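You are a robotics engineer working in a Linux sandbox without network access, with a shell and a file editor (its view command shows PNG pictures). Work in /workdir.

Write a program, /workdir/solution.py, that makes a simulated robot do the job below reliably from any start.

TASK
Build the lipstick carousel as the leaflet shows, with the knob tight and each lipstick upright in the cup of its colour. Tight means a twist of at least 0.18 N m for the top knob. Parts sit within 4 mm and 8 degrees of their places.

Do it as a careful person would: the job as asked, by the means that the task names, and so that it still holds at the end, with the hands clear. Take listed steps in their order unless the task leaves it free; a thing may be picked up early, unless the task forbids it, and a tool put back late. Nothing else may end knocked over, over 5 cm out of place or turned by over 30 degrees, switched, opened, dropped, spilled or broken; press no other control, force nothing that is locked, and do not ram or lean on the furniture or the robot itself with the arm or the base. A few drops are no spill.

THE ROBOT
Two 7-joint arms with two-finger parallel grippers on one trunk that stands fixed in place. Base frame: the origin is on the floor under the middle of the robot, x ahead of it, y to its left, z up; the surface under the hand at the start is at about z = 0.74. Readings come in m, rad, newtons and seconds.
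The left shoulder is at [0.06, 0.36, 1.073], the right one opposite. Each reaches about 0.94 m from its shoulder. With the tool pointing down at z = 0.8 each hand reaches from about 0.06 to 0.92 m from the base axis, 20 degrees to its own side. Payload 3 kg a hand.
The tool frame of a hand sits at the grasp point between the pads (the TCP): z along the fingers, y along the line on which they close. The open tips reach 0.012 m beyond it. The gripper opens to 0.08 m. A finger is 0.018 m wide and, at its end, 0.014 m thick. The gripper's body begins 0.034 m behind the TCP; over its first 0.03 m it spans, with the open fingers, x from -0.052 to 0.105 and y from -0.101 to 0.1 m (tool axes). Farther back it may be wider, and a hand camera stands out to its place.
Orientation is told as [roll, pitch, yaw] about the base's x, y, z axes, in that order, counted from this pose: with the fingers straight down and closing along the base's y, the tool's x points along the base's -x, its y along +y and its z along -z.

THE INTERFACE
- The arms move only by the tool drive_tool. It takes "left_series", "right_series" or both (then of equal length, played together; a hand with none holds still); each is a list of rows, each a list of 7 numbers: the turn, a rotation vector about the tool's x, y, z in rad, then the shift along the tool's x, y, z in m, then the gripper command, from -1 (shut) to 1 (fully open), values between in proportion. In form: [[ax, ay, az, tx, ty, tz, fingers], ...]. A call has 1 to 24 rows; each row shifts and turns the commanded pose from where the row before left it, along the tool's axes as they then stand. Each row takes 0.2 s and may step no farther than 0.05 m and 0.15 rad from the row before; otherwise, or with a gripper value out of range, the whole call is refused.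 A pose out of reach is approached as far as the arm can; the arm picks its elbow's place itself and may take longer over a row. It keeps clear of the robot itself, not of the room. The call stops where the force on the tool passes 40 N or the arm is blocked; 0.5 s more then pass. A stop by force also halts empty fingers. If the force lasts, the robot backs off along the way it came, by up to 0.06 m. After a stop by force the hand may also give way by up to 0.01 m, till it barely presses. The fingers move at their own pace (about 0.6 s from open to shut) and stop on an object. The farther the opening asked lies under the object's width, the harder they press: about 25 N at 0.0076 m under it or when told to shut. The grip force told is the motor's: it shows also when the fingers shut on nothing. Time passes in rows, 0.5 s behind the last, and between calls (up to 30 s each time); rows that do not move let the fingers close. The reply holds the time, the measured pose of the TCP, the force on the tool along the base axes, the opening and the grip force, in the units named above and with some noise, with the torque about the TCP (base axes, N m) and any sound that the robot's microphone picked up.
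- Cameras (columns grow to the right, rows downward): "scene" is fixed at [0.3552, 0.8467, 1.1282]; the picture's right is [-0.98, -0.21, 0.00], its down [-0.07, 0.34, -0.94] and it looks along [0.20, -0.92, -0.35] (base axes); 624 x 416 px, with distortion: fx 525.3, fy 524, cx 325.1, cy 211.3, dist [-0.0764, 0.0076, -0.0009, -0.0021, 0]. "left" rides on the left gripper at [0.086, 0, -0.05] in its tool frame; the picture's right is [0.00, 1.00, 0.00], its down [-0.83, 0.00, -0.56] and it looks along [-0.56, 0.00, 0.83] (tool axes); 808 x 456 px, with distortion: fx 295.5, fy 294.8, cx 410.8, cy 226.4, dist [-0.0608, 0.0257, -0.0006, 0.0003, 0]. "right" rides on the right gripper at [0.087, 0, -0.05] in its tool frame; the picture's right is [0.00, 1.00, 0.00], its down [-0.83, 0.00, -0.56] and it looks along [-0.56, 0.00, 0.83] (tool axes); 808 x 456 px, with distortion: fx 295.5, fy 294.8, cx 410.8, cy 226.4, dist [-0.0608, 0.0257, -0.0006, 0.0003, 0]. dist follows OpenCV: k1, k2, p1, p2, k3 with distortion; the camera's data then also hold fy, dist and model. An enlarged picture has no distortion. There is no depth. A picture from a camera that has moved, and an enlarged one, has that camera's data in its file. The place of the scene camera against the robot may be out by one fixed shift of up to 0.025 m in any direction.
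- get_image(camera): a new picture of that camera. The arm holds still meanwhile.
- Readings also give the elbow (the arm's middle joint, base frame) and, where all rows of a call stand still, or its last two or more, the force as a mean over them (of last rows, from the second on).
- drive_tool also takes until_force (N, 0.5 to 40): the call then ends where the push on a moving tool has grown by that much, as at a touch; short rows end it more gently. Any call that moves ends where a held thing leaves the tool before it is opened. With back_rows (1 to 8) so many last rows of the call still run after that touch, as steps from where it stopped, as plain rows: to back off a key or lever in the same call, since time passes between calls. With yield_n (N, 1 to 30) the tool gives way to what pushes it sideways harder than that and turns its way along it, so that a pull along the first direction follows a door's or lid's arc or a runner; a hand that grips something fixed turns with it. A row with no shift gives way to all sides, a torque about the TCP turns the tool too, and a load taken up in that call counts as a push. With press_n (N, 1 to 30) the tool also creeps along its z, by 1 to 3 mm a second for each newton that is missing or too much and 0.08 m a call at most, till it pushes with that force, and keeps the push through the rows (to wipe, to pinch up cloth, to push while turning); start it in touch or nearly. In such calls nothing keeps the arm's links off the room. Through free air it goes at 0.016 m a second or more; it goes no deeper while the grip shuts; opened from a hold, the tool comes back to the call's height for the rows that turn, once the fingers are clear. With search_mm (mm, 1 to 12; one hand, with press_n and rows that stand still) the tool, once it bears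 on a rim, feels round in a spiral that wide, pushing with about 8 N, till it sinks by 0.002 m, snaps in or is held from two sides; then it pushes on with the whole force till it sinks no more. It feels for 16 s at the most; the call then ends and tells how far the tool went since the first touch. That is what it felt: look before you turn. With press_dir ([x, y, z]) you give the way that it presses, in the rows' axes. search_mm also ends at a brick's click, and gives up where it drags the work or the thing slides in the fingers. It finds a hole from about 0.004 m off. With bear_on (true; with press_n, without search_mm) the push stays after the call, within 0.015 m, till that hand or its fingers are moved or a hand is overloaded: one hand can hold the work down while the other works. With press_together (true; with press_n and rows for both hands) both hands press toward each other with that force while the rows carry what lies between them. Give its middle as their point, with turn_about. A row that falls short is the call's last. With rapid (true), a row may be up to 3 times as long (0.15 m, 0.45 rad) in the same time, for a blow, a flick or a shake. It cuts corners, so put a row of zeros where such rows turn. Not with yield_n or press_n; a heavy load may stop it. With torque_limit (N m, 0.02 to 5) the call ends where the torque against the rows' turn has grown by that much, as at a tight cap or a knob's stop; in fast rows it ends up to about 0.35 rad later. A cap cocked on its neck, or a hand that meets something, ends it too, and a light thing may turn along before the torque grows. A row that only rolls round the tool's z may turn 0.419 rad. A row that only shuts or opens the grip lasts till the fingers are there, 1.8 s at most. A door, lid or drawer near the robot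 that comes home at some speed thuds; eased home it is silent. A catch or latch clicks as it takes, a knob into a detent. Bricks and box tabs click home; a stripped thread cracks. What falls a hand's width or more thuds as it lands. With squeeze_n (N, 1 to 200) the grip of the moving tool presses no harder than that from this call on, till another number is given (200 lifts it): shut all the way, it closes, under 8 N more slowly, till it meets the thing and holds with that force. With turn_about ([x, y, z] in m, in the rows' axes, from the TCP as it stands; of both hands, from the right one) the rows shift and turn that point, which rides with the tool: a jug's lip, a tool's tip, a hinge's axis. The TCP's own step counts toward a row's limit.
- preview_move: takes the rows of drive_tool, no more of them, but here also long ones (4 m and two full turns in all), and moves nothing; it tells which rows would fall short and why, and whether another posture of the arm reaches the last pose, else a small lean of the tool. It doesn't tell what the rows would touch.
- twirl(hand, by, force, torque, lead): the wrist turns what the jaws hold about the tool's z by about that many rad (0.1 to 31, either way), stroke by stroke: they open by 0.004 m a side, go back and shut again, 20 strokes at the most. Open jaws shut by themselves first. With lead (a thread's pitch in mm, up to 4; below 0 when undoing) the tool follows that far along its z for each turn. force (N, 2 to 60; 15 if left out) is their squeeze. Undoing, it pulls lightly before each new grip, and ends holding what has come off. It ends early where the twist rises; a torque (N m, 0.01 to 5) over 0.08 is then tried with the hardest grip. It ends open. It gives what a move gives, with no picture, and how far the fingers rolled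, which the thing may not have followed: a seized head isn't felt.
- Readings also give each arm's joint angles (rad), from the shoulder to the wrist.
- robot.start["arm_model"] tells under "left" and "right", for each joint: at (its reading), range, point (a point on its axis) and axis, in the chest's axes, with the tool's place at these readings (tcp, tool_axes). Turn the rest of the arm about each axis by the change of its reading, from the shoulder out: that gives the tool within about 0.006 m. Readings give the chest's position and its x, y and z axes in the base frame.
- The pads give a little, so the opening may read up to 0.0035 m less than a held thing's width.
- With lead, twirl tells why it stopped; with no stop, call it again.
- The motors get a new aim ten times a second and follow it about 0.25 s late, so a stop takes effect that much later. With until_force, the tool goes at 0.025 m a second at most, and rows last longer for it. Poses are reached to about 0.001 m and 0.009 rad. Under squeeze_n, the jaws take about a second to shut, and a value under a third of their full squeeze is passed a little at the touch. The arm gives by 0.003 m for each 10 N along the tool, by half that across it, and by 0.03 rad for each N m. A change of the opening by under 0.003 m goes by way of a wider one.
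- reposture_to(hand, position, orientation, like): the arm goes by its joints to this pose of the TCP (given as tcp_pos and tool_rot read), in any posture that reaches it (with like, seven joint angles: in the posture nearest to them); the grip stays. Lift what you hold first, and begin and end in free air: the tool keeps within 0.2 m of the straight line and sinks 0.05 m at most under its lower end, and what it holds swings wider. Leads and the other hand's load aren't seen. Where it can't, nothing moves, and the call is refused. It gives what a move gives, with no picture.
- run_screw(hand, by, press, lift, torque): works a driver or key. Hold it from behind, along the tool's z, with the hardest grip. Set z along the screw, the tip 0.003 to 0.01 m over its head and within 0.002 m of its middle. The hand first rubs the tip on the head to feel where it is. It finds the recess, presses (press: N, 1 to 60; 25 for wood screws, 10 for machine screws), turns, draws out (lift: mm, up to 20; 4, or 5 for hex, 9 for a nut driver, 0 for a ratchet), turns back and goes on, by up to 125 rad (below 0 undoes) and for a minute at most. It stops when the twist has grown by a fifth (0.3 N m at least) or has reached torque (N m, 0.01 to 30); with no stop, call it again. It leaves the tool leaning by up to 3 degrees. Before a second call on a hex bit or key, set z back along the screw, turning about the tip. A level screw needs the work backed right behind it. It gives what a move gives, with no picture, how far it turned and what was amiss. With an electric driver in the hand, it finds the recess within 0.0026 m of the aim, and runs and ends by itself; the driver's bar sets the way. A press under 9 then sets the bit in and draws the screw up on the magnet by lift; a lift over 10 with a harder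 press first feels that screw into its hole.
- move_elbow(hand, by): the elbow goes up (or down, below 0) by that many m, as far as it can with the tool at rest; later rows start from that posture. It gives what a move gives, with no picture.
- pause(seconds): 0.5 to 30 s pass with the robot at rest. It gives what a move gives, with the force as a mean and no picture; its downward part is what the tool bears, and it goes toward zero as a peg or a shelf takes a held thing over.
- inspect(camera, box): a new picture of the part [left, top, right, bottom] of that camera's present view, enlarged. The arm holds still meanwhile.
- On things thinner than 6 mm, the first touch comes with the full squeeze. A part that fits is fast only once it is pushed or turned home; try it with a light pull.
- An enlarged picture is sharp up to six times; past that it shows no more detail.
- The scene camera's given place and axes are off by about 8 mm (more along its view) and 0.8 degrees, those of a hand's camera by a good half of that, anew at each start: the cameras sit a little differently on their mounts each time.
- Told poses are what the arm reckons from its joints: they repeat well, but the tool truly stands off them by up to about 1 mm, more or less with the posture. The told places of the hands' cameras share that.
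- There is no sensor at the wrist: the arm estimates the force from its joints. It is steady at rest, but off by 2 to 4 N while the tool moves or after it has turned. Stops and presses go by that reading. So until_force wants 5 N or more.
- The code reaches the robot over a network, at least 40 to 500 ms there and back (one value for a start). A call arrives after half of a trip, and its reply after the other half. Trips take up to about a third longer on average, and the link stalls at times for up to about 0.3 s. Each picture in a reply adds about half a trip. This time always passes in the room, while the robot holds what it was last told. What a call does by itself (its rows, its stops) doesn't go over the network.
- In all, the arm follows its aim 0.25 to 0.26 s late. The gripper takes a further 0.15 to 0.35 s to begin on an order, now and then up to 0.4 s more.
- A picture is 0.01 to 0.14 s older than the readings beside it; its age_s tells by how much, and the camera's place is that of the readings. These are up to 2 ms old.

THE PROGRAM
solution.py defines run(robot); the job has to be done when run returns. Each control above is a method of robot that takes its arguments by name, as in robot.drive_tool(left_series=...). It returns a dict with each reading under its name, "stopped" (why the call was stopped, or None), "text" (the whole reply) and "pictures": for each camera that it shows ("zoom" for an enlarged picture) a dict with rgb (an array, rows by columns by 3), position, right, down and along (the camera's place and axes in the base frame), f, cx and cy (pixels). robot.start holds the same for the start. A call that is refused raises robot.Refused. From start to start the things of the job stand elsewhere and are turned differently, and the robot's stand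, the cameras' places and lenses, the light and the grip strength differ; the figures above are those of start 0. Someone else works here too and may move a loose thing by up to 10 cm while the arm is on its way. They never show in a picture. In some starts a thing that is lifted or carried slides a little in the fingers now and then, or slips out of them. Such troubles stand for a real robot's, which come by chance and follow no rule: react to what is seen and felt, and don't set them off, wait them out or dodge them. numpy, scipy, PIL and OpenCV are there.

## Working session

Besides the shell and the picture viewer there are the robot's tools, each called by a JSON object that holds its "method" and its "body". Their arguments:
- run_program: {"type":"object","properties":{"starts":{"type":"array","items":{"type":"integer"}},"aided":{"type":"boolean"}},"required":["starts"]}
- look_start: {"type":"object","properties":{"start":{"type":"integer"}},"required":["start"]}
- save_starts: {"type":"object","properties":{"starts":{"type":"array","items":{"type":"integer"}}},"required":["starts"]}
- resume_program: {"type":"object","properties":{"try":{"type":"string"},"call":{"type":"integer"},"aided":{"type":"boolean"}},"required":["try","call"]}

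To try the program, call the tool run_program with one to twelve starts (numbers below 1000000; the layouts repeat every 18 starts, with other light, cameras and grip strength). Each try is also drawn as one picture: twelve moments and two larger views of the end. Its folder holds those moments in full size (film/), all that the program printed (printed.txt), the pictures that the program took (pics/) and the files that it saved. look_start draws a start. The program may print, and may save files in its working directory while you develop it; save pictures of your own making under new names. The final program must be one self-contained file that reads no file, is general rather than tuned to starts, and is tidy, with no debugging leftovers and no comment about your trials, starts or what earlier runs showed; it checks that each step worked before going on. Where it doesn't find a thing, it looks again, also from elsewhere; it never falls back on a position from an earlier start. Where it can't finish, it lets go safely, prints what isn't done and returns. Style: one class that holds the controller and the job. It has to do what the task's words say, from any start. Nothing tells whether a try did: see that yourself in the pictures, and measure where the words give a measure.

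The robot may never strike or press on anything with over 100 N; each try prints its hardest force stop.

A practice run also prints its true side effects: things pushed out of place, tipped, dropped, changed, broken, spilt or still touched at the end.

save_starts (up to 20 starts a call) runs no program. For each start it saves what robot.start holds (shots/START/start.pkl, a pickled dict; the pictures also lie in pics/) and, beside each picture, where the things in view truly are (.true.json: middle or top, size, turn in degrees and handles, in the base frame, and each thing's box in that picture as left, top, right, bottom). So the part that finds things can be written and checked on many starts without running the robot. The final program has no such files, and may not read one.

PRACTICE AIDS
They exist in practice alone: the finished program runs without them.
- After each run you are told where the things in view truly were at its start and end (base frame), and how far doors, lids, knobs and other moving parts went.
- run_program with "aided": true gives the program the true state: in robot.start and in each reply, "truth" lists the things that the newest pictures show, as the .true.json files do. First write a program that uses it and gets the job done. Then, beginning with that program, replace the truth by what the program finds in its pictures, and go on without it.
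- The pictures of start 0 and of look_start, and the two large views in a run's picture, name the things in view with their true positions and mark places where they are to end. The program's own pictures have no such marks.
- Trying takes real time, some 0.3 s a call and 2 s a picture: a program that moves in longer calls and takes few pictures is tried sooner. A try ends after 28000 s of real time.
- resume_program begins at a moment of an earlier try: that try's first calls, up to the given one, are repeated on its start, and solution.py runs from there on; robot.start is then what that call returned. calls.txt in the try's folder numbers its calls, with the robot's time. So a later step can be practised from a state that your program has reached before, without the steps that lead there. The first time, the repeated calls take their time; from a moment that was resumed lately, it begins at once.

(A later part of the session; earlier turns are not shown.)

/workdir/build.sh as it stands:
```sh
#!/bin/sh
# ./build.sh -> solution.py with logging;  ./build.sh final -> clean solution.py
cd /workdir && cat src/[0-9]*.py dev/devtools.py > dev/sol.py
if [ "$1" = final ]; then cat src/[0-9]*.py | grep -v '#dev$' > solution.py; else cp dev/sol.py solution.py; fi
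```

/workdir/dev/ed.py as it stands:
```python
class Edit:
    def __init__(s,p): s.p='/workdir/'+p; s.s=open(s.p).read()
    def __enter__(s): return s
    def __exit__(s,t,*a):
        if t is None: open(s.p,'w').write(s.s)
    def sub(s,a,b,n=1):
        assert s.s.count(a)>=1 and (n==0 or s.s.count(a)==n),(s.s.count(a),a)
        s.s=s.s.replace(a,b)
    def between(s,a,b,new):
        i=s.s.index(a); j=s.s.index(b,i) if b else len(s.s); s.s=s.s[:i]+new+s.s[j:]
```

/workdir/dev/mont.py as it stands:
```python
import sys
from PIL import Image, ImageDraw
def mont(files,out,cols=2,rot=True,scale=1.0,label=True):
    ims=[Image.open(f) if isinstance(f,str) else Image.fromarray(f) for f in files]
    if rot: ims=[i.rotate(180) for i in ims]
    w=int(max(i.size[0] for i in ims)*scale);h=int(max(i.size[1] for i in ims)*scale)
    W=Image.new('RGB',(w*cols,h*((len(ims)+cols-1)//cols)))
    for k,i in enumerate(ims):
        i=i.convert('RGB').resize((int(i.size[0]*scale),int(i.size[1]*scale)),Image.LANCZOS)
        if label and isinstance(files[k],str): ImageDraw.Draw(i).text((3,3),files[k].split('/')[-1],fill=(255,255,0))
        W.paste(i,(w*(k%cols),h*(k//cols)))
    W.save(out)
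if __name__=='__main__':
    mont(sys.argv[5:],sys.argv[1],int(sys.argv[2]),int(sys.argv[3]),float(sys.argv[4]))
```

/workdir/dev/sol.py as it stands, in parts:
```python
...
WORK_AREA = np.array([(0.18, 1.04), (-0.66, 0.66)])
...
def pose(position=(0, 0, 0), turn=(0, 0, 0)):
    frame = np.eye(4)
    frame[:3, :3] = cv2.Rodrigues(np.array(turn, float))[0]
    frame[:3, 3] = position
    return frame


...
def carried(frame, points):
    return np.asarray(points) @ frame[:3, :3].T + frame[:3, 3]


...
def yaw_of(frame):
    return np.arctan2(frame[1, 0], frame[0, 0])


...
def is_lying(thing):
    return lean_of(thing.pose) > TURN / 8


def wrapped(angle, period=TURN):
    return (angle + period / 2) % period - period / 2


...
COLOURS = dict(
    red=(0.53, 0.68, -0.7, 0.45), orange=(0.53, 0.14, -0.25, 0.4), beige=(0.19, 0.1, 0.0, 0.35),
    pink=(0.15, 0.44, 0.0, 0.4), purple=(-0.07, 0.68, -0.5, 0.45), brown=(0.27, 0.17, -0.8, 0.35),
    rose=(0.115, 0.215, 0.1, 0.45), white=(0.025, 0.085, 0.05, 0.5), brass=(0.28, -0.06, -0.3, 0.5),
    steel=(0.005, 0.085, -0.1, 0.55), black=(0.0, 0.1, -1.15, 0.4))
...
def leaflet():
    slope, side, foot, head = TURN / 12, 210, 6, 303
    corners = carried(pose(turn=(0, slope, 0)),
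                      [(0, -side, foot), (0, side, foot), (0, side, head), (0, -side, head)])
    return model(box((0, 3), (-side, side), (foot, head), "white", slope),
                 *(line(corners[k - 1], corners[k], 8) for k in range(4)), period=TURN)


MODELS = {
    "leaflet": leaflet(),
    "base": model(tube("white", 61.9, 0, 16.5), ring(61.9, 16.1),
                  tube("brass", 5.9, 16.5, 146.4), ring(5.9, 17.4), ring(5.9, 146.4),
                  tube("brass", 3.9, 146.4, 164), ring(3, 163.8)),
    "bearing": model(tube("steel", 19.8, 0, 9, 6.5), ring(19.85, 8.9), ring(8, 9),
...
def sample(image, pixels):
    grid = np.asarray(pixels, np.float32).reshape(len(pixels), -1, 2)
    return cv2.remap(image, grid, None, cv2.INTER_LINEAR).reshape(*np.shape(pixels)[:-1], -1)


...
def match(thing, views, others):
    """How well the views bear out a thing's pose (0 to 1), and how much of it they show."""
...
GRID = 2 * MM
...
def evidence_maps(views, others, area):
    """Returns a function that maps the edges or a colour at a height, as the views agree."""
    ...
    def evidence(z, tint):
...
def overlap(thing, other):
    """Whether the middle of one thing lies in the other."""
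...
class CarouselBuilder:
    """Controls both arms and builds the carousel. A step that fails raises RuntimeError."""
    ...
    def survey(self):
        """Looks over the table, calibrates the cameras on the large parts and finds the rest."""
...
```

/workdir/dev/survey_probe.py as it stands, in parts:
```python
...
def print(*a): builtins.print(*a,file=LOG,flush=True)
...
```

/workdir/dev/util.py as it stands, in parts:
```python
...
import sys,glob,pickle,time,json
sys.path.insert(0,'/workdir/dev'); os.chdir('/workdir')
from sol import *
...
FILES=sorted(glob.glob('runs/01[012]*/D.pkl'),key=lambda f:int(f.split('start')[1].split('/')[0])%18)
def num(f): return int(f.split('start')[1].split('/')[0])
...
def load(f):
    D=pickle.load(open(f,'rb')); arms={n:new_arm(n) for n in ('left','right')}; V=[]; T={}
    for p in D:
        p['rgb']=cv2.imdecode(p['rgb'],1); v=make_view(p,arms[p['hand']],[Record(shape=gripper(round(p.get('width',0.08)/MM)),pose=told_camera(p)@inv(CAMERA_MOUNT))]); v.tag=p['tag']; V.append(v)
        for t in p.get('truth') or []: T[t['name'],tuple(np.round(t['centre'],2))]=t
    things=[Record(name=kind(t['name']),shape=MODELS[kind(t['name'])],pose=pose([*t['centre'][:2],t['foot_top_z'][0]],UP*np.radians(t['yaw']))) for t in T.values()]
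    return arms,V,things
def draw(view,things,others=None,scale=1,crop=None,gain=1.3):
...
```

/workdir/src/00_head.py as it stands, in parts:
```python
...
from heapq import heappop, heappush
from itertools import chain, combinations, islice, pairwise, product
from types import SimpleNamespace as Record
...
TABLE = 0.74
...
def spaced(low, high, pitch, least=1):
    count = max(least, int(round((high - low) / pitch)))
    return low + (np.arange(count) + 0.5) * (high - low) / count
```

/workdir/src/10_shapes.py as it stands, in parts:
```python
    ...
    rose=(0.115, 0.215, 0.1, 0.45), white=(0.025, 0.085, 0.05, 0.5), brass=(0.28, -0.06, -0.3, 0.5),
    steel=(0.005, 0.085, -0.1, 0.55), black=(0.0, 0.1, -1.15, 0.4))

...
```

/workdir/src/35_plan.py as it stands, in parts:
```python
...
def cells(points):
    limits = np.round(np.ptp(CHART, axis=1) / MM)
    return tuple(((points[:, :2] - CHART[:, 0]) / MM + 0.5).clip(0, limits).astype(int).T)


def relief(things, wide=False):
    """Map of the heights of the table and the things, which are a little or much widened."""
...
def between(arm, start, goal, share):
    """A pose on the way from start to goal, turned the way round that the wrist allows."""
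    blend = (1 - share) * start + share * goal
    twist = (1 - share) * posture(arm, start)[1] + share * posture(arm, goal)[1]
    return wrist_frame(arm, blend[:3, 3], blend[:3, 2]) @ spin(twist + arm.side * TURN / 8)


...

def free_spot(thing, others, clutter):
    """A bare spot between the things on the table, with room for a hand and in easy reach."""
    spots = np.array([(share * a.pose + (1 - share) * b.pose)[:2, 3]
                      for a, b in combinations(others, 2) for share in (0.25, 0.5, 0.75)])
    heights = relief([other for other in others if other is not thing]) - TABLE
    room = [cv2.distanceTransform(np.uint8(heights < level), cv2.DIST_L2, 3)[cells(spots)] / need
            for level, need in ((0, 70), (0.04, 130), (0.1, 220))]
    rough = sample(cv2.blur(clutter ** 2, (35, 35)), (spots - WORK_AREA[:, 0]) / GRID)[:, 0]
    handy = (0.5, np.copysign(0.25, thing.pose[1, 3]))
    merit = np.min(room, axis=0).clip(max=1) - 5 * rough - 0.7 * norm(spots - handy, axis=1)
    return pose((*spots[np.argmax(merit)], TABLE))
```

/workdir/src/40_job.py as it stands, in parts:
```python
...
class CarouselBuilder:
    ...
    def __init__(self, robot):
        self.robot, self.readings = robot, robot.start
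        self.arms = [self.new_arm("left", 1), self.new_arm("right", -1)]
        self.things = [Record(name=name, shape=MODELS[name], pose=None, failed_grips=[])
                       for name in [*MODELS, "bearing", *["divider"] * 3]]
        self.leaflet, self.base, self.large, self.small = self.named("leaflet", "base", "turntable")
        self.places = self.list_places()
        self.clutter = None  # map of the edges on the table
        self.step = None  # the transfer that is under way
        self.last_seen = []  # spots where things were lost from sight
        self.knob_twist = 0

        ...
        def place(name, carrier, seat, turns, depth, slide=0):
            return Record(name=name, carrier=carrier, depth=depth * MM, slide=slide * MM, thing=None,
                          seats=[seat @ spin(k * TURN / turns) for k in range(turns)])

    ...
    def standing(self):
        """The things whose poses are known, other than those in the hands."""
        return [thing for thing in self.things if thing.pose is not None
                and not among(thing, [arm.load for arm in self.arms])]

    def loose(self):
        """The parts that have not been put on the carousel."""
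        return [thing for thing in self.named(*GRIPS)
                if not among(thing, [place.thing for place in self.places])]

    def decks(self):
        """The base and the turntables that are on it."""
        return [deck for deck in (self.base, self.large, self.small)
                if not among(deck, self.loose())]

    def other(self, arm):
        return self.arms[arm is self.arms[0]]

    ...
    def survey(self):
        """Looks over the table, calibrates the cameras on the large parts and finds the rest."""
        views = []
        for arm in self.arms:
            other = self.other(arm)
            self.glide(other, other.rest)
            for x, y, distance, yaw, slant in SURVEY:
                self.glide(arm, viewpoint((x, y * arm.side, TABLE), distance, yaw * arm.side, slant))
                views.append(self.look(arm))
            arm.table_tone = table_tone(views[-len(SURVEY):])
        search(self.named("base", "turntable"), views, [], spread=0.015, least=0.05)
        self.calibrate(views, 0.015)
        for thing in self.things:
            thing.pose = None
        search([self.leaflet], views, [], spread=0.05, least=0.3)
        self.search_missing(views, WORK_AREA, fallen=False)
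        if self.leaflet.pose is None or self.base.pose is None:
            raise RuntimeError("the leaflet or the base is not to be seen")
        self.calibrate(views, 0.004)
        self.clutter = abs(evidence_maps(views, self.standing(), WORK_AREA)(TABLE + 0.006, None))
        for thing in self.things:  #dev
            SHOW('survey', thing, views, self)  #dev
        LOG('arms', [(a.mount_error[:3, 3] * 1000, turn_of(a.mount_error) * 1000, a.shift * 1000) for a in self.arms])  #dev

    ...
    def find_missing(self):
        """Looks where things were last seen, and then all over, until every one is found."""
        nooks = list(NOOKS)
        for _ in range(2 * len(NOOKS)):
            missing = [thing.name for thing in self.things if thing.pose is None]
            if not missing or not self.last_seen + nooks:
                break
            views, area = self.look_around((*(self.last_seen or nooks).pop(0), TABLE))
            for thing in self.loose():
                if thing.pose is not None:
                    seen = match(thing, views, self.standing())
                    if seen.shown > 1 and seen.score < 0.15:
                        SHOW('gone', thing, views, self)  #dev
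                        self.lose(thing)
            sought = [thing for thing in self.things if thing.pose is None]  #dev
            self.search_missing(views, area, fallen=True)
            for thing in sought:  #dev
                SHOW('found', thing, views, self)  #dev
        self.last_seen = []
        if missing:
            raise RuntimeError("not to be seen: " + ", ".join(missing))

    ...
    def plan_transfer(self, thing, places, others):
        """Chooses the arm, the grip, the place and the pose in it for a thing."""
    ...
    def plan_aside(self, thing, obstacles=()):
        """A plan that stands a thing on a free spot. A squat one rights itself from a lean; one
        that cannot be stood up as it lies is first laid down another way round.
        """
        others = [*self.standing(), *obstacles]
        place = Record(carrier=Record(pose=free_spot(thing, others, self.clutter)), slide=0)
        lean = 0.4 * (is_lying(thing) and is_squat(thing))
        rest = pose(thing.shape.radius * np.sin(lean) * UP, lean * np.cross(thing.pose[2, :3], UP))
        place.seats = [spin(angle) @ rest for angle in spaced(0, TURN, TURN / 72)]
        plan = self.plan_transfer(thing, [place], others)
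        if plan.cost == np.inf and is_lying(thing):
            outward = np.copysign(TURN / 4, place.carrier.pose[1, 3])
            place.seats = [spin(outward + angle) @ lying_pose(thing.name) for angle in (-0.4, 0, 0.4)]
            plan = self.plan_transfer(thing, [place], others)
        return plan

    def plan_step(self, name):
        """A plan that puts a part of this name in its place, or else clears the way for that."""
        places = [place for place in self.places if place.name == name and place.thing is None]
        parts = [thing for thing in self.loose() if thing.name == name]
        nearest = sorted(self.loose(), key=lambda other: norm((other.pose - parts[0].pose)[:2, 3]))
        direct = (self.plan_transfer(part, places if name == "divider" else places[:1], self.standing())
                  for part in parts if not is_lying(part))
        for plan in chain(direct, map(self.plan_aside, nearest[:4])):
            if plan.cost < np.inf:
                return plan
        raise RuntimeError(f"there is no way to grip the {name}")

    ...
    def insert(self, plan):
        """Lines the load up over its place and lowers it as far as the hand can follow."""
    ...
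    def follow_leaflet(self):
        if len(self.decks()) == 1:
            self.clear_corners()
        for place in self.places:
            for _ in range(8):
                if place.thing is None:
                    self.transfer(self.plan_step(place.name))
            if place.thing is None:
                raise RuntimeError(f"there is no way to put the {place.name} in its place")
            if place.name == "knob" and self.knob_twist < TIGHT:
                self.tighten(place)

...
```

```bash
cd /workdir && cat > dev/p6.py <<'EOF'
from util import *
det=pickle.load(open('my/det.pkl','rb')); ims=[]
sol.COLOURS['table']=(0,0,0,0.4)
for f in FILES:
    if num(f)%18 not in (0,2,11,15,1,5): continue
    arms,V,TR=load(f); A,T=det[f]
    for n in arms: vars(arms[n]).update(vars(A[n]))
    T=[Record(name=n,shape=MODELS[n],pose=p) for n,p in T if p is not None]
    E=evidence_maps(V,T,WORK_AREA)
    C=abs(E(0.746,None)); B=np.float32(E(0.74,len(COLOURS)-1))
    im=np.uint8(np.dstack([C.clip(0,1),B,B*0])*255).copy()
    px=lambda p: tuple(int(x) for x in (p[:2]-WORK_AREA[:,0])/GRID)
    for t in T[1:]: cv2.circle(im,px(t.pose[:3,3]),int(t.shape.radius/GRID),(255,255,255) if t.name!='base' else (0,0,255),2)
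    ims.append(np.ascontiguousarray(im.transpose(1,0,2)))
mont(ims,'my/bare.png',3,False,0.8)
EOF
./build.sh; cd dev && python p6.py
```

```text
(no output)
```

View /workdir/my/bare.png

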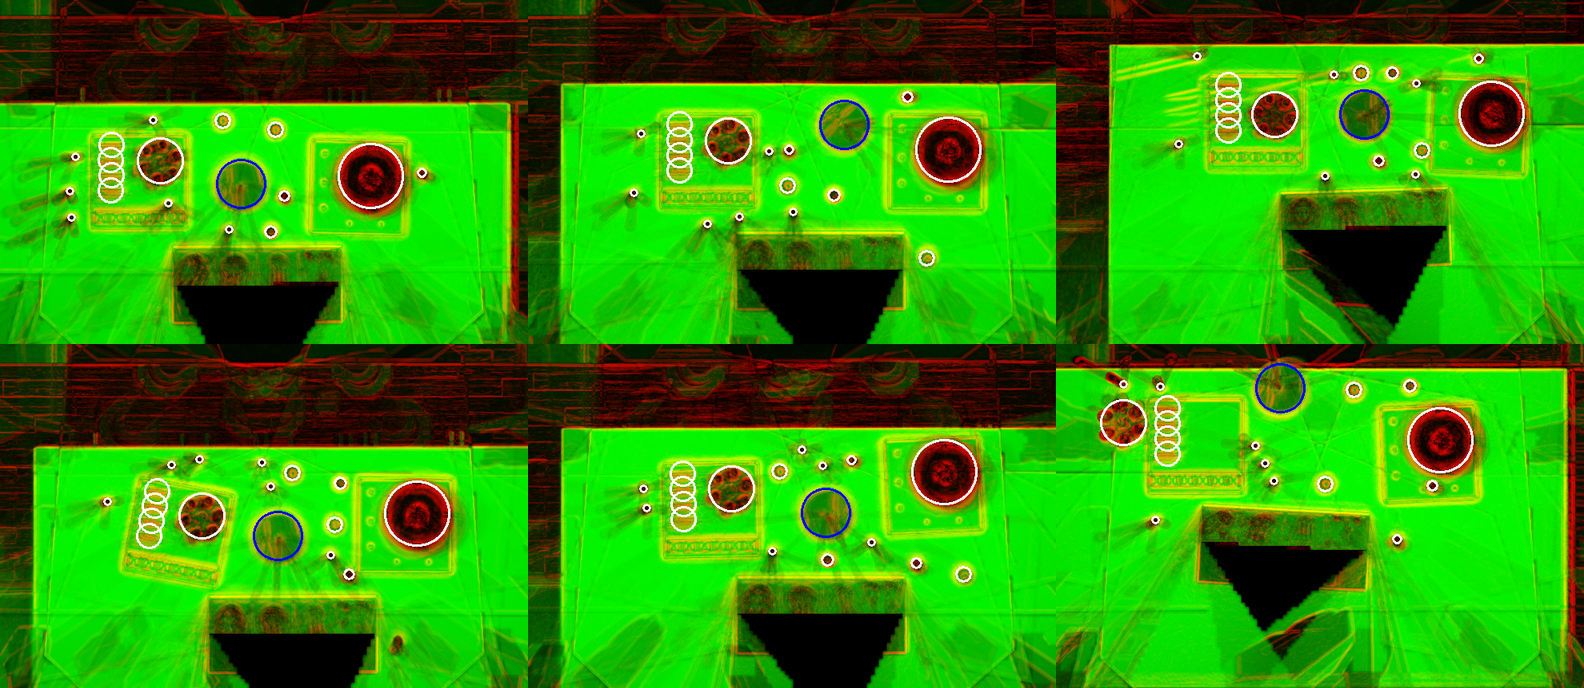

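```bash
cd /workdir/dev && cat > /tmp/e.py <<'EOF'
import sys; sys.path.insert(0,'/workdir/dev')
from ed import Edit
with Edit('src/10_shapes.py') as e:
    e.sub("black=(0.0, 0.1, -1.15, 0.4))","black=(0.0, 0.1, -1.15, 0.4), table=(0.0, 0.0, 0.0, 0.4))")
with Edit('src/35_plan.py') as e:
    e.between("def free_spot(",None,'''def free_spot(thing, others, bare):
    """A bare spot on the table, with room for a hand and in easy reach."""
    spots = np.array(list(product(*(spaced(*limits, 0.01) for limits in WORK_AREA))))
    heights = relief([other for other in others if other is not thing]) - TABLE
    room = [cv2.distanceTransform(np.uint8(heights < level), cv2.DIST_L2, 3)[cells(spots)] / need
            for level, need in ((0, 70), (0.04, 130), (0.1, 220))]
    room.append(sample(cv2.distanceTransform(np.uint8(bare), cv2.DIST_L2, 3),
                       (spots - WORK_AREA[:, 0]) / GRID)[:, 0] * GRID / 0.05)
    handy = (0.55, np.copysign(0.3, thing.pose[1, 3]))
    merit = np.min(room, axis=0).clip(max=1) - 2 * norm(spots - handy, axis=1)
    return pose((*spots[np.argmax(merit)], TABLE))
''')
with Edit('src/00_head.py') as e:
    e.sub("chain, combinations, islice","chain, islice")
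with Edit('src/40_job.py') as e:
    e.sub("        self.clutter = None  # map of the edges on the table\n","        self.clutter = self.bare = None  # maps of the table's edges and of its free surface\n")
    e.sub("        self.clutter = abs(evidence_maps(views, self.standing(), WORK_AREA)(TABLE + 0.006, None))\n",
"""        evidence = evidence_maps(views, self.standing(), WORK_AREA)
        self.clutter = abs(evidence(TABLE + 0.006, None))
        self.bare = evidence(TABLE, list(COLOURS).index("table")) - self.clutter > 0.35
""")
    e.sub("free_spot(thing, others, self.clutter)","free_spot(thing, others, self.bare)")
EOF
python /tmp/e.py; cd ..; ./build.sh; cat > dev/p5.py <<'EOF'
from util import *
det=pickle.load(open('my/det.pkl','rb')); ims=[]
for f in FILES:
    arms,V,TR=load(f); A,T=det[f]
    for n in arms: vars(arms[n]).update(vars(A[n]))
    T=[Record(name=n,shape=MODELS[n],pose=p) for n,p in T if p is not None]
    E=evidence_maps(V,T,WORK_AREA); C=abs(E(0.746,None)); B=E(.74,len(COLOURS)-1)-C>.35; im=np.uint8(np.dstack([B]*3)*140).copy()
    px=lambda p: tuple(int(x) for x in (p[:2]-WORK_AREA[:,0])/GRID)
    for t in T[1:]: cv2.circle(im,px(t.pose[:3,3]),int(t.shape.radius/GRID),(0,255,0) if t.name!='base' else (0,128,255),2)
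    for t in (T[3],T[4]): cv2.circle(im,px(free_spot(Record(pose=t.pose),T,B)[:3,3]),17,(255,0,0),4)
    ims.append(np.ascontiguousarray(im.transpose(1,0,2)))
mont(ims[:20],'my/spots.png',4,False,0.58)
EOF
cd dev; python p5.py
```

```text
(no output)
```

View /workdir/my/spots.png

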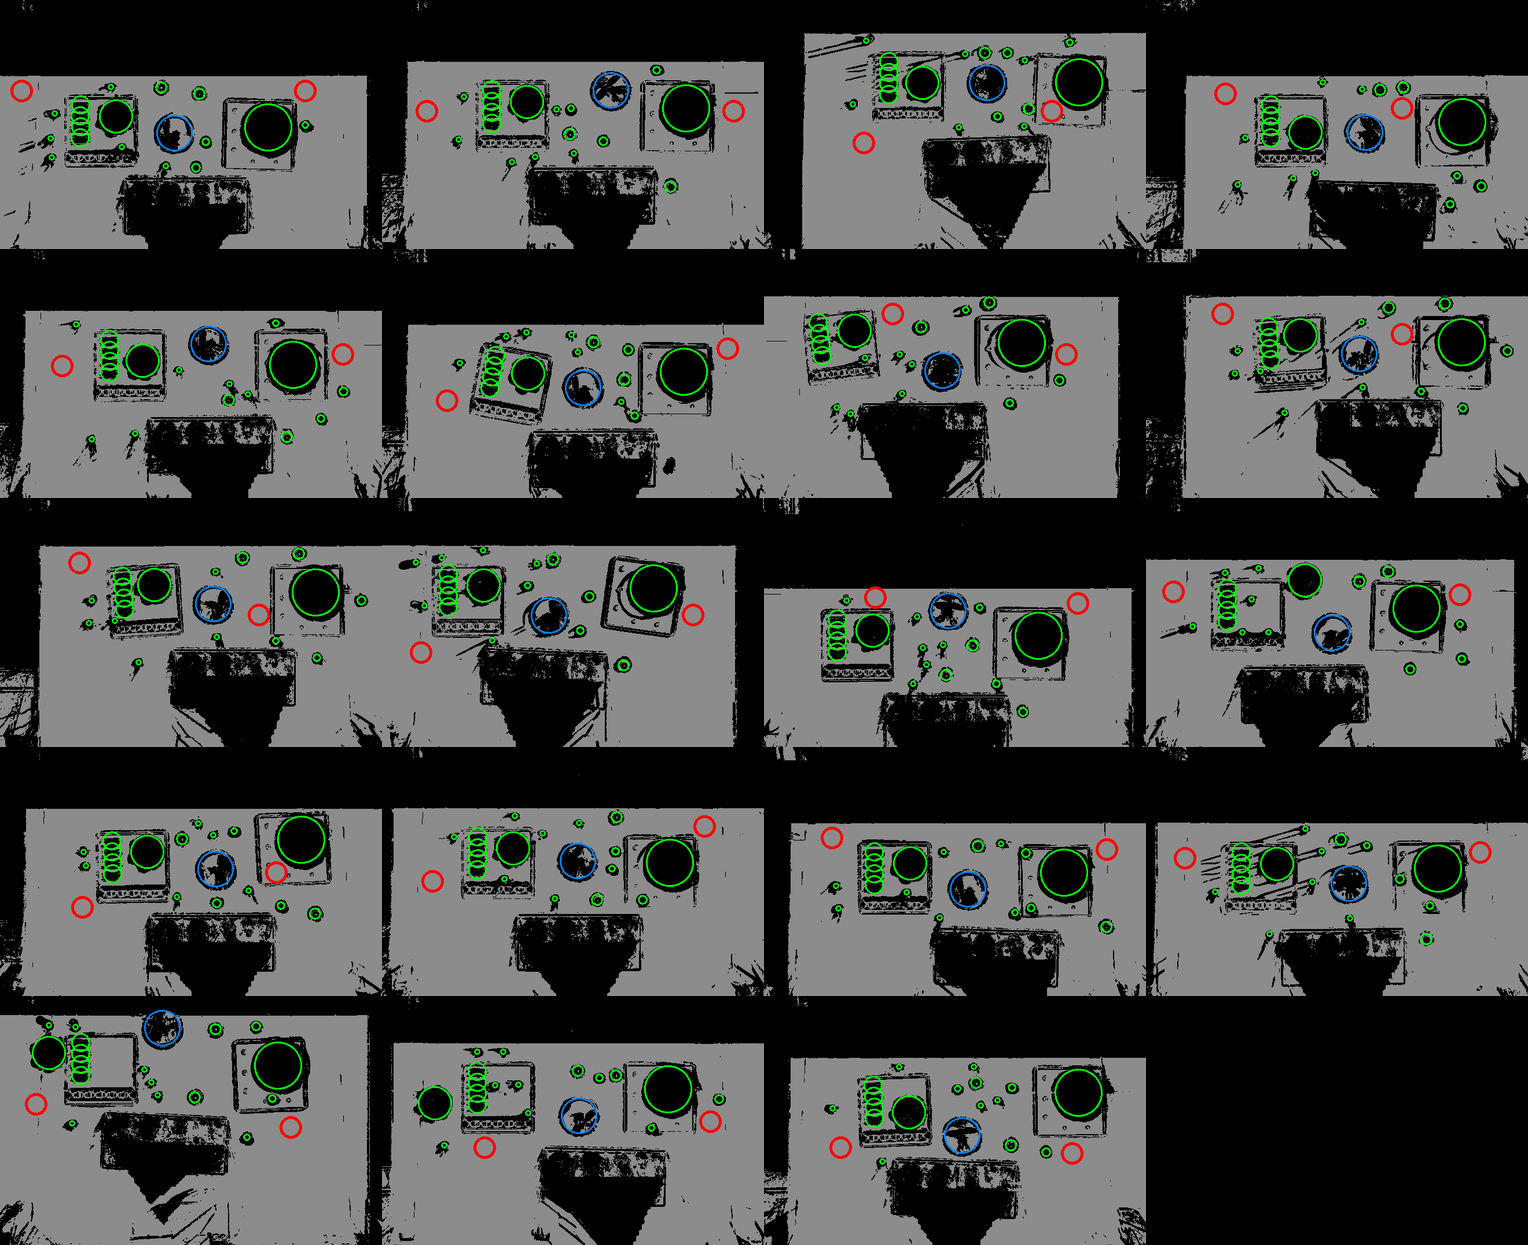

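```bash
cd /workdir && cat > /tmp/e.py <<'EOF'
import sys; sys.path.insert(0,'/workdir/dev')
from ed import Edit
with Edit('src/35_plan.py') as e:
    e.sub("- 2 * norm(spots - handy, axis=1)","- 0.6 * norm(spots - handy, axis=1)")
with Edit('src/40_job.py') as e:
    e.between("        nearest = sorted(self.loose()","        raise RuntimeError(f\"there is no way to grip",'''        direct = (self.plan_transfer(part, places if name == "divider" else places[:1], self.standing())
                  for part in parts if not is_lying(part))
        for plan in chain(direct, map(self.plan_aside, self.loose_near(parts[0], 0.13))):
            if plan.cost < np.inf:
                return plan
''')
    e.sub('''    def decks(self):''','''    def loose_near(self, thing, radius):
        """The loose parts within a radius of a thing, the nearest first."""
        def distance(other):
            return norm((other.pose - thing.pose)[:2, 3])

        return sorted((other for other in self.loose() if distance(other) < radius), key=distance)

    def decks(self):''')
    e.sub('''        for thing in self.loose():
            if norm((thing.pose - self.base.pose)[:2, 3]) < 0.2 and not thing.shape.period:''','''        for thing in self.loose_near(self.base, 0.2):
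            if not thing.shape.period:''')
    e.sub("for _ in range(8):\n                if place.thing is None","for _ in range(6):\n                if place.thing is None")
EOF
python /tmp/e.py; ./build.sh; cd dev; (timeout 1500 python fake.py > ../my/fake.txt 2>&1 &) ; sleep 570; cat ../my/fake.txt
```

```text
The carousel is built; the knob took a twist of 0.30 N m.
--- layout 1 t=577 pics=121 cpu=30

The carousel is built; the knob took a twist of 0.30 N m.
--- layout 0 t=626 pics=126 cpu=50
corner knob 6.098
corner washer 10.26
== washer 40 left 5.6 0.0436 (0.6641 -0.8066) [ 12.   0. -25.] (ASIDE [0.4950 0.3950 0.7400] 0)
The carousel is built; the knob took a twist of 0.30 N m.
--- layout 3 t=565 pics=121 cpu=26

The carousel is built; the knob took a twist of 0.30 N m.
--- layout 4 t=588 pics=121 cpu=28

The carousel is built; the knob took a twist of 0.30 N m.
--- layout 2 t=657 pics=131 cpu=82
corner bearing 9.719
== bearing 40 left 4.3 0.0536 (0.3295 0.8659) [   0.    0. -135.] (ASIDE [0.5450 0.5750 0.7400] 0)
corner knob inf
== knob 82.1 left 3.9 0.04 (0.5004 -1.738) [ 6.  0. 35.] (ASIDE [0.6750 0.5550 0.7400] 0)
corner washer 6.96
The carousel is built; the knob took a twist of 0.30 N m.
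--- layout 5 t=584 pics=121 cpu=31
== sleeve 226.2 left 10.1 0.0376 (0.7112 -2.464) [ 55.   0. 130.] 
The carousel is built; the knob took a twist of 0.30 N m.
--- layout 6 t=579 pics=121 cpu=35

The carousel is built; the knob took a twist of 0.30 N m.
--- layout 7 t=598 pics=121 cpu=28

The carousel is built; the knob took a twist of 0.30 N m.
--- layout 7 t=598 pics=121 cpu=27

The carousel is built; the knob took a twist of 0.30 N m.
--- layout 8 t=595 pics=121 cpu=44
corner knob 8.241
The carousel is built; the knob took a twist of 0.30 N m.
--- layout 9 t=603 pics=121 cpu=39
== bearing 40 right 6.9 0.0536 (0.7046 -2.188) [   6.    0. -165.] 
== washer 328.8 left 10.9 0.0436 (0.7093 -2.731) [ 50.   0. 135.] 
The carousel is built; the knob took a twist of 0.30 N m.
--- layout 10 t=570 pics=121 cpu=20

The carousel is built; the knob took a twist of 0.30 N m.
--- layout 12 t=565 pics=121 cpu=32

The carousel is built; the knob took a twist of 0.30 N m.
--- layout 11 t=622 pics=126 cpu=46
corner washer inf
== washer 40 left 4.4 0.0436 (0.6558 -0.9075) [  6.   0. -15.] (ASIDE [0.5550 0.5350 0.7400] 0)
The carousel is built; the knob took a twist of 0.30 N m.
--- layout 13 t=574 pics=121 cpu=28
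== sleeve 226.4 left 6.1 0.0376 (0.614 -0.1895) [  6.   0. -45.] 
The carousel is built; the knob took a twist of 0.30 N m.
--- layout 14 t=573 pics=121 cpu=31

The carousel is built; the knob took a twist of 0.30 N m.
--- layout 15 t=616 pics=121 cpu=27

The carousel is built; the knob took a twist of 0.30 N m.
--- layout 16 t=570 pics=121 cpu=25

The carousel is built; the knob took a twist of 0.30 N m.
--- layout 17 t=577 pics=121 cpu=27
```

```bash
cd /workdir && grep -l "det.pkl','wb'" dev/*.py; cat $(grep -l "det.pkl','wb'" dev/*.py); echo ----; cat dev/e1.py | head -30
```

```text
dev/d1.py
from util import *
def one(f):
    arms,V,TR=load(f); t0=time.time(); log=[]
    sol.DEBUG=lambda o,m: log.append((o,0,m))
    for a in arms.values(): a.table_tone=table_tone([v for v in V if v.arm is a])
    A=list(arms.values())
    T=[Record(name=n,shape=MODELS[n],pose=None) for n in list(MODELS)+['bearing']+['divider']*3]
    known=lambda:[t for t in T if t.pose is not None]
    G=lambda *k:[t for t in T if any(x in t.name for x in k) and t.pose is None]
    sl=lambda t:[.005,.005,.0003 if t.name=='base' else .003,0,0,.05 if t.shape.period else 0]
    search(G('base','turntable'),V,known(),spread=0.015,least=0.05)
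    T[1].pose[2,3]=TABLE
    fit(known(),V,known(),[sl(t) for t in known()],0.015,A)
    for t in known(): t.pose=None
    first=''; log.clear(); t1=time.time()
    search(G('leaflet'),V,known(),spread=0.05)
    for g in (('base','turntable'),('divider','lipstick'),('bearing','sleeve','washer','knob')): search(G(*g),V,known())
    out=f"{num(f)} {t1-t0:.0f}s {time.time()-t1:.0f}s [{first}] "
    for n in MODELS:
        acc=[o.score for o,g,m in log if o.name==n and any(o.pose is t.pose for t in T)]; rej=[o.score for o,g,m in log if o.name==n and not any(o.pose is t.pose for t in T)]
        out+=f"{n[:3]} {min(acc+[9])*100:.0f}/{max(rej+[0])*100:.0f} "
    for t in T:
        if t.pose is None: out+=f"\n   MISSING {t.name}"
    for r in TR:
        c=[t for t in known() if t.name==r.name]
        if c:
            t=min(c,key=lambda t:norm(t.pose[:3,3]-r.pose[:3,3])); e=(t.pose[:3,3]-r.pose[:3,3])*1000; y=wrapped(yaw_of(t.pose)-yaw_of(r.pose),t.shape.period) if t.shape.period else 0
            if norm(e)>3.5 or abs(y)>0.03: out+=f"\n   OFF {t.name} {e} {y:.3f}"
    print(out,flush=True)
    return f,(arms,[(t.name,t.pose) for t in T])
if __name__=='__main__':
    from multiprocessing import Pool
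    F=[f for f in FILES if len(sys.argv)<2 or str(num(f)) in sys.argv]
    r=dict(Pool(2).map(one,F,1))
    if len(sys.argv)<2: pickle.dump(r,open('my/det.pkl','wb'))
----
from util import *
det=pickle.load(open('my/det.pkl','rb'))
ims=[]
for f in FILES:
    if str(num(f)) not in sys.argv: continue
    arms,V,TR=load(f); A,T=det[f]
    for n in arms: vars(arms[n]).update(vars(A[n]))
    T=[Record(name=n,shape=MODELS[n],pose=p) for n,p in T if p is not None]
    ev=evidence_maps(V,T,WORK_AREA)
    e=abs(ev(0.746,None)); im=cv2.cvtColor((np.clip(e*1.5,0,1)*255).astype(np.uint8),cv2.COLOR_GRAY2RGB)
    for t in T:
        if t.name in('bearing','washer','knob','sleeve'):
            c=(t.pose[:2,3]-WORK_AREA[:,0])/GRID; cv2.circle(im,(int(c[0]),int(c[1])),int((t.shape.radius+0.022)/GRID),(255,0,0),1)
    im=np.ascontiguousarray(im.transpose(1,0,2)[::-1,::-1]); cv2.putText(im,str(num(f)),(5,20),0,.6,(0,255,255)); ims.append(im)
rows=[np.hstack(ims[i:i+3]) for i in range(0,len(ims),3)]
cv2.imwrite('my/a.png',np.vstack(rows)[...,::-1])
```

```bash
cd /workdir && cat > dev/d1.py <<'EOF'
"the real survey() on stored views"
from util import *
def one(f):
    arms,V,TR=load(f); t0=time.time(); log=[]
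    sol.DEBUG=lambda o,m: log.append((o,o.pose.copy(),m)); sol.LOG=sol.SHOW=sol.SNAP=lambda *a:None
    job=CarouselBuilder(Record(start=pickle.load(open('shots/0/start.pkl','rb'))))
    Q={a.name:[v for v in V if v.arm.name==a.name] for a in job.arms}
    def look(a): v=Q[a.name].pop(0); v.arm=a; return v
    job.look=look; job.glide=lambda *a:None
    job.survey(); T=job.things
    out=f"{num(f)} ({num(f)%18}) {time.time()-t0:.0f}s "
    for n in MODELS:
        near=lambda p: any(t.name==n and t.pose is not None and norm((t.pose-p)[:3,3])<(.1 if n=='leaflet' else .015) for t in T)
        acc=[o.score for o,p,m in log if o.name==n and near(p)]; rej=[o.score for o,p,m in log if o.name==n and not near(p)]
        out+=f"{n[:3]} {(min if n in('divider','bearing') else max)(acc or [0])*100:.0f}/{max(rej+[0])*100:.0f} "
    for t in T:
        if t.pose is None: out+=f"\n   MISSING {t.name}"
    for r in TR:
        c=[t for t in job.standing() if t.name==r.name]
        if c:
            t=min(c,key=lambda t:norm(t.pose[:3,3]-r.pose[:3,3])); e=(t.pose[:3,3]-r.pose[:3,3])*1000; y=wrapped(yaw_of(t.pose)-yaw_of(r.pose),t.shape.period) if t.shape.period else 0
            if norm(e)>3.5 or abs(y)>0.03: out+=f"\n   OFF {t.name} {e} {y:.3f}"
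    print(out,flush=True)
if __name__=='__main__':
    from multiprocessing import Pool
    Pool(2).map(one,[f for f in FILES if len(sys.argv)<2 or str(num(f)) in sys.argv],1)
EOF
cd dev; timeout 575 python d1.py
```

```text
109 (1) 46s lea 85/33 bas 77/12 bea 46/36 lar 59/9 div 58/45 sle 69/52 sma 68/13 was 69/26 kno 76/62 red 69/44 ora 61/54 bei 62/41 pin 63/32 pur 69/37 bro 69/42 
108 (0) 46s lea 85/31 bas 78/13 bea 69/36 lar 63/9 div 50/40 sle 63/51 sma 72/15 was 65/27 kno 81/63 red 67/47 ora 72/54 bei 60/12 pin 75/33 pur 71/32 bro 68/43 
2 (2) 44s lea 87/30 bas 73/12 bea 66/25 lar 59/10 div 45/42 sle 62/44 sma 71/16 was 61/26 kno 68/56 red 62/46 ora 71/56 bei 65/28 pin 68/34 pur 71/35 bro 50/43 
111 (3) 45s lea 76/26 bas 76/11 bea 66/41 lar 60/8 div 52/38 sle 0/63 sma 69/13 was 63/26 kno 64/30 red 68/45 ora 70/54 bei 63/7 pin 70/37 pur 63/38 bro 68/43 
   MISSING sleeve
4 (4) 47s lea 89/37 bas 74/13 bea 52/35 lar 61/9 div 61/41 sle 66/39 sma 72/17 was 61/24 kno 63/64 red 69/47 ora 69/60 bei 51/46 pin 58/39 pur 74/35 bro 75/37 
   MISSING bearing
   OFF bearing [-128.078 -201.565   -0.313] 0.000
113 (5) 47s lea 88/34 bas 79/15 bea 66/40 lar 62/11 div 56/39 sle 0/39 sma 74/13 was 70/26 kno 67/29 red 75/46 ora 73/59 bei 72/50 pin 73/38 pur 74/40 bro 73/50 
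   MISSING sleeve
114 (6) 44s lea 84/40 bas 73/10 bea 57/37 lar 63/12 div 40/43 sle 43/49 sma 67/15 was 71/27 kno 74/38 red 68/46 ora 74/55 bei 59/18 pin 69/33 pur 56/33 bro 69/42 
7 (7) 45s lea 83/35 bas 75/12 bea 47/30 lar 60/7 div 57/46 sle 60/35 sma 67/16 was 63/24 kno 56/53 red 59/43 ora 66/61 bei 55/16 pin 63/36 pur 70/38 bro 67/41 
115 (7) 47s lea 87/38 bas 74/13 bea 63/31 lar 63/9 div 51/49 sle 60/37 sma 73/17 was 69/27 kno 58/56 red 69/48 ora 74/59 bei 70/14 pin 68/39 pur 74/38 bro 74/47 
116 (8) 47s lea 85/39 bas 80/17 bea 59/44 lar 67/17 div 42/46 sle 71/48 sma 75/17 was 73/24 kno 77/68 red 72/48 ora 0/63 bei 68/49 pin 71/38 pur 75/40 bro 77/40 
   MISSING orange lipstick
118 (10) 45s lea 88/34 bas 78/14 bea 69/41 lar 68/10 div 61/42 sle 66/43 sma 76/17 was 68/24 kno 66/64 red 68/49 ora 75/58 bei 71/2 pin 72/37 pur 75/42 bro 64/48 
117 (9) 47s lea 83/30 bas 77/12 bea 47/30 lar 60/9 div 30/36 sle 72/36 sma 71/15 was 42/24 kno 67/66 red 69/46 ora 76/58 bei 72/13 pin 70/36 pur 71/38 bro 72/48 
119 (11) 47s lea 87/37 bas 75/15 bea 53/35 lar 63/12 div 57/42 sle 69/39 sma 73/14 was 71/27 kno 62/65 red 70/44 ora 76/57 bei 66/14 pin 70/41 pur 76/33 bro 70/45 
120 (12) 47s lea 88/39 bas 73/11 bea 55/42 lar 59/11 div 55/46 sle 61/46 sma 68/18 was 69/25 kno 73/60 red 68/40 ora 72/56 bei 69/13 pin 69/35 pur 66/33 bro 62/46 
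14 (14) 47s lea 79/32 bas 76/14 bea 59/37 lar 62/7 div 49/52 sle 68/34 sma 69/19 was 66/26 kno 53/65 red 63/42 ora 73/64 bei 62/5 pin 64/33 pur 67/36 bro 68/45 
   MISSING bearing
   OFF bearing [-341.133 -293.939   -0.531] 0.000
121 (13) 49s lea 80/41 bas 78/15 bea 57/38 lar 63/10 div 41/36 sle 62/46 sma 68/13 was 63/27 kno 70/57 red 67/47 ora 74/58 bei 63/45 pin 61/38 pur 67/35 bro 71/43 
1005 (15) 43s lea 91/28 bas 62/9 bea 62/30 lar 67/14 div 51/45 sle 55/52 sma 66/10 was 60/28 kno 68/46 red 73/49 ora 79/60 bei 75/10 pin 73/36 pur 71/39 bro 70/49 
124 (16) 44s lea 90/35 bas 75/15 bea 66/32 lar 61/9 div 48/44 sle 57/48 sma 70/15 was 62/24 kno 74/49 red 74/45 ora 68/55 bei 67/16 pin 72/36 pur 72/35 bro 65/47 
125 (17) 47s lea 88/38 bas 78/16 bea 61/36 lar 64/10 div 57/41 sle 69/47 sma 75/15 was 63/27 kno 75/60 red 77/47 ora 73/61 bei 66/13 pin 70/37 pur 75/39 bro 74/48 
```

```bash
cd /workdir/dev && python - <<'EOF'
from util import *
for f in FILES:
    if num(f) in (4,14,111,116,125):
        arms,V,TR=load(f); print(num(f),len(V),[(v.arm.name[0],v.tag) for v in V])
EOF
```

```text
111 12 [('l', 'survey'), ('l', 'survey'), ('l', 'survey'), ('l', 'survey'), ('l', 'survey'), ('l', 'survey'), ('r', 'survey'), ('r', 'survey'), ('r', 'survey'), ('r', 'survey'), ('r', 'survey'), ('r', 'survey')]
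4 12 [('l', 'survey'), ('l', 'survey'), ('l', 'survey'), ('l', 'survey'), ('l', 'survey'), ('l', 'survey'), ('r', 'survey'), ('r', 'survey'), ('r', 'survey'), ('r', 'survey'), ('r', 'survey'), ('r', 'survey')]
116 12 [('l', 'survey'), ('l', 'survey'), ('l', 'survey'), ('l', 'survey'), ('l', 'survey'), ('l', 'survey'), ('r', 'survey'), ('r', 'survey'), ('r', 'survey'), ('r', 'survey'), ('r', 'survey'), ('r', 'survey')]
14 12 [('l', 'survey'), ('l', 'survey'), ('l', 'survey'), ('l', 'survey'), ('l', 'survey'), ('l', 'survey'), ('r', 'survey'), ('r', 'survey'), ('r', 'survey'), ('r', 'survey'), ('r', 'survey'), ('r', 'survey')]
125 12 [('l', 'survey'), ('l', 'survey'), ('l', 'survey'), ('l', 'survey'), ('l', 'survey'), ('l', 'survey'), ('r', 'survey'), ('r', 'survey'), ('r', 'survey'), ('r', 'survey'), ('r', 'survey'), ('r', 'survey')]
```

```bash
cd /workdir; grep MISSING runs/01[89]*/log.txt; cd dev; cat > d3.py <<'EOF'
from util import *
def one(a):
    f,name=a
    arms,V,TR=load(f); log=[]
    sol.DEBUG=lambda o,m: log.append((o,o.pose.copy(),m)); sol.LOG=sol.SHOW=sol.SNAP=lambda *a:None
    job=CarouselBuilder(Record(start=pickle.load(open('shots/0/start.pkl','rb'))))
    Q={a.name:[v for v in V if v.arm.name==a.name] for a in job.arms}
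    def look(a): v=Q[a.name].pop(0); v.arm=a; return v
    job.look=look; job.glide=lambda *a:None
    job.survey(); out=f'{num(f)} {name}\n'
    for r in TR:
        if r.name==name:
            out+=f' true {r.pose[:3,3]} {match(r,V,[t for t in job.standing() if t.name!=name])} overlaps {[o.name for o in job.standing() if overlap(r,o)]} {carried(inv(job.leaflet.pose),r.pose[:3,3])}\n'
    for o,p,m in log:
        if o.name==name: out+=f'   {p[:3,3]} {m.score:.2f} {m.edge:.2f} {m.colour:.2f} {m.shown:.2f}\n'
    print(out,flush=True)
from multiprocessing import Pool
W={111:'sleeve',4:'bearing',14:'bearing',116:'orange lipstick',113:'sleeve'}
Pool(2).map(one,[(f,W[num(f)]) for f in FILES if num(f) in W],1)
EOF
python d3.py
```

```text
runs/019_start37/log.txt:26 survey bearing MISSING
runs/019_start42/log.txt:336 found knob MISSING
runs/019_start42/log.txt:343 found knob MISSING
runs/019_start44/log.txt:373 found knob MISSING
runs/019_start44/log.txt:380 found knob MISSING
runs/019_start46/log.txt:359 found knob MISSING
runs/019_start46/log.txt:365 found knob MISSING
runs/019_start48/log.txt:391 found knob MISSING
runs/019_start48/log.txt:397 found knob MISSING
111 sleeve
 true [0.789 0.414 0.74 ] namespace(score=0.5994324246697895, edge=0.6152379567213827, colour=0.9492797577381134, shown=3.0545454545454547) overlaps ['knob'] [-0.03   0.283 -0.   ]
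   [0.789 0.415 0.74 ] 0.63 0.66 0.90 7.23
   [0.883 0.389 0.741] 0.17 0.23 0.55 6.11
   [ 0.421 -0.505  0.743] 0.05 0.06 0.60 1.80
   [0.422 0.483 0.741] 0.02 0.04 0.48 2.29
   [ 0.44  -0.504  0.743] 0.04 0.06 0.46 2.00

4 bearing
 true [0.831 0.332 0.74 ] namespace(score=0.34201402042227935, edge=0.3791675416698356, colour=0.8136273030483839, shown=5.432330827067669) overlaps [] [ 0.071  0.263 -0.001]
 true [0.702 0.131 0.74 ] namespace(score=0.5108197304613598, edge=0.5689888037337122, colour=0.8059867194853723, shown=5.571428571428571) overlaps ['bearing'] [-0.058  0.062 -0.001]
   [0.831 0.331 0.74 ] 0.35 0.39 0.80 5.42
   [0.703 0.131 0.74 ] 0.52 0.58 0.79 5.69
   [ 0.673 -0.146  0.745] 0.27 0.31 0.74 5.72
   [ 0.675 -0.276  0.746] 0.28 0.33 0.70 5.72
   [ 0.676 -0.302  0.741] 0.26 0.32 0.69 5.78
   [ 0.672 -0.2    0.746] 0.26 0.31 0.70 5.73
   [ 0.676 -0.238  0.745] 0.26 0.31 0.70 5.58

116 orange lipstick
 true [ 0.402 -0.541  0.74 ] namespace(score=0.34781319910054426, edge=0.4248541345541441, colour=0.6702123399703733, shown=1.4592592592592593) overlaps [] [-0.285 -0.459  0.   ]
   [ 0.407 -0.125  0.74 ] 0.63 0.82 0.59 5.50
   [ 0.402 -0.543  0.739] 0.40 0.49 0.68 1.43
   [ 0.673 -0.278  0.741] 0.51 0.70 0.52 6.69
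   [ 0.48  -0.157  0.738] 0.13 0.25 0.28 5.87
   [0.334 0.199 0.741] 0.10 0.13 0.56 4.98

113 sleeve
 true [0.925 0.333 0.74 ] namespace(score=0.2660935077451409, edge=0.3376756685729137, colour=0.6209677138498851, shown=5.154545454545454) overlaps [] [ 0.116  0.262 -0.001]
   [0.924 0.334 0.74 ] 0.29 0.37 0.63 5.19
   [0.756 0.214 0.739] 0.39 0.44 0.81 6.29
   [0.407 0.436 0.742] 0.04 0.06 0.50 3.77
   [ 0.422 -0.498  0.74 ] 0.09 0.12 0.57 2.02
   [0.422 0.502 0.739] 0.06 0.09 0.42 2.31

14 bearing
 true [0.501 0.013 0.74 ] namespace(score=0.5571993474985272, edge=0.7141491588996753, colour=0.6087561199376129, shown=7.082706766917293) overlaps ['bearing'] [-0.307 -0.001 -0.001]
 true [0.843 0.308 0.74 ] namespace(score=0.36355079397894446, edge=0.4147154088800059, colour=0.768475189843044, shown=5.12406015037594) overlaps [] [ 0.039  0.289 -0.001]
   [0.502 0.014 0.739] 0.59 0.76 0.61 7.12
   [0.634 0.214 0.743] 0.27 0.34 0.62 5.68
   [ 0.721 -0.287  0.745] 0.25 0.28 0.79 5.41
   [0.845 0.309 0.74 ] 0.37 0.43 0.75 5.08
   [ 0.727 -0.308  0.745] 0.27 0.30 0.79 5.98
   [ 0.722 -0.17   0.742] 0.27 0.30 0.78 5.60
   [ 0.726 -0.232  0.746] 0.23 0.26 0.81 5.60
```

```bash
cd /workdir/dev; cat > d4.py <<'EOF'
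from util import *
det=pickle.load(open('my/det.pkl','rb')); ims=[]
W={111:'knob',4:'bearing',116:'orange lipstick',113:'sleeve'}
for f in FILES:
    if num(f) not in W: continue
    arms,V,TR=load(f); A,T=det[f]
    for n in arms: vars(arms[n]).update(vars(A[n]))
    T=[Record(name=n,shape=MODELS[n],pose=p) for n,p in T if p is not None and n!=W[num(f)]]
    r=max([r for r in TR if r.name==W[num(f)]],key=lambda r:r.pose[0,3]); row=[]
    for k,v in enumerate(V):
        m=match(r,[v],T)
        if m.shown>0:
            im=draw(v,[r],T,4,(carried(r.pose,r.shape.middle),220)); cv2.putText(im,f'{k} {m.edge:.2f}/{m.colour:.2f}/{m.shown:.2f}',(3,16),0,.55,(255,0,0),2); row.append(im)
    ims+=(row+[row[0]*0]*7)[:7]
mont(ims,'my/a.png',7,False,1)
EOF
python d4.py
```

```text
Traceback (most recent call last):
  File "/workdir/dev/d4.py", line 9, in <module>
    r=max([r for r in TR if r.name==W[num(f)]],key=lambda r:r.pose[0,3]); row=[]
ValueError: max() iterable argument is empty
```

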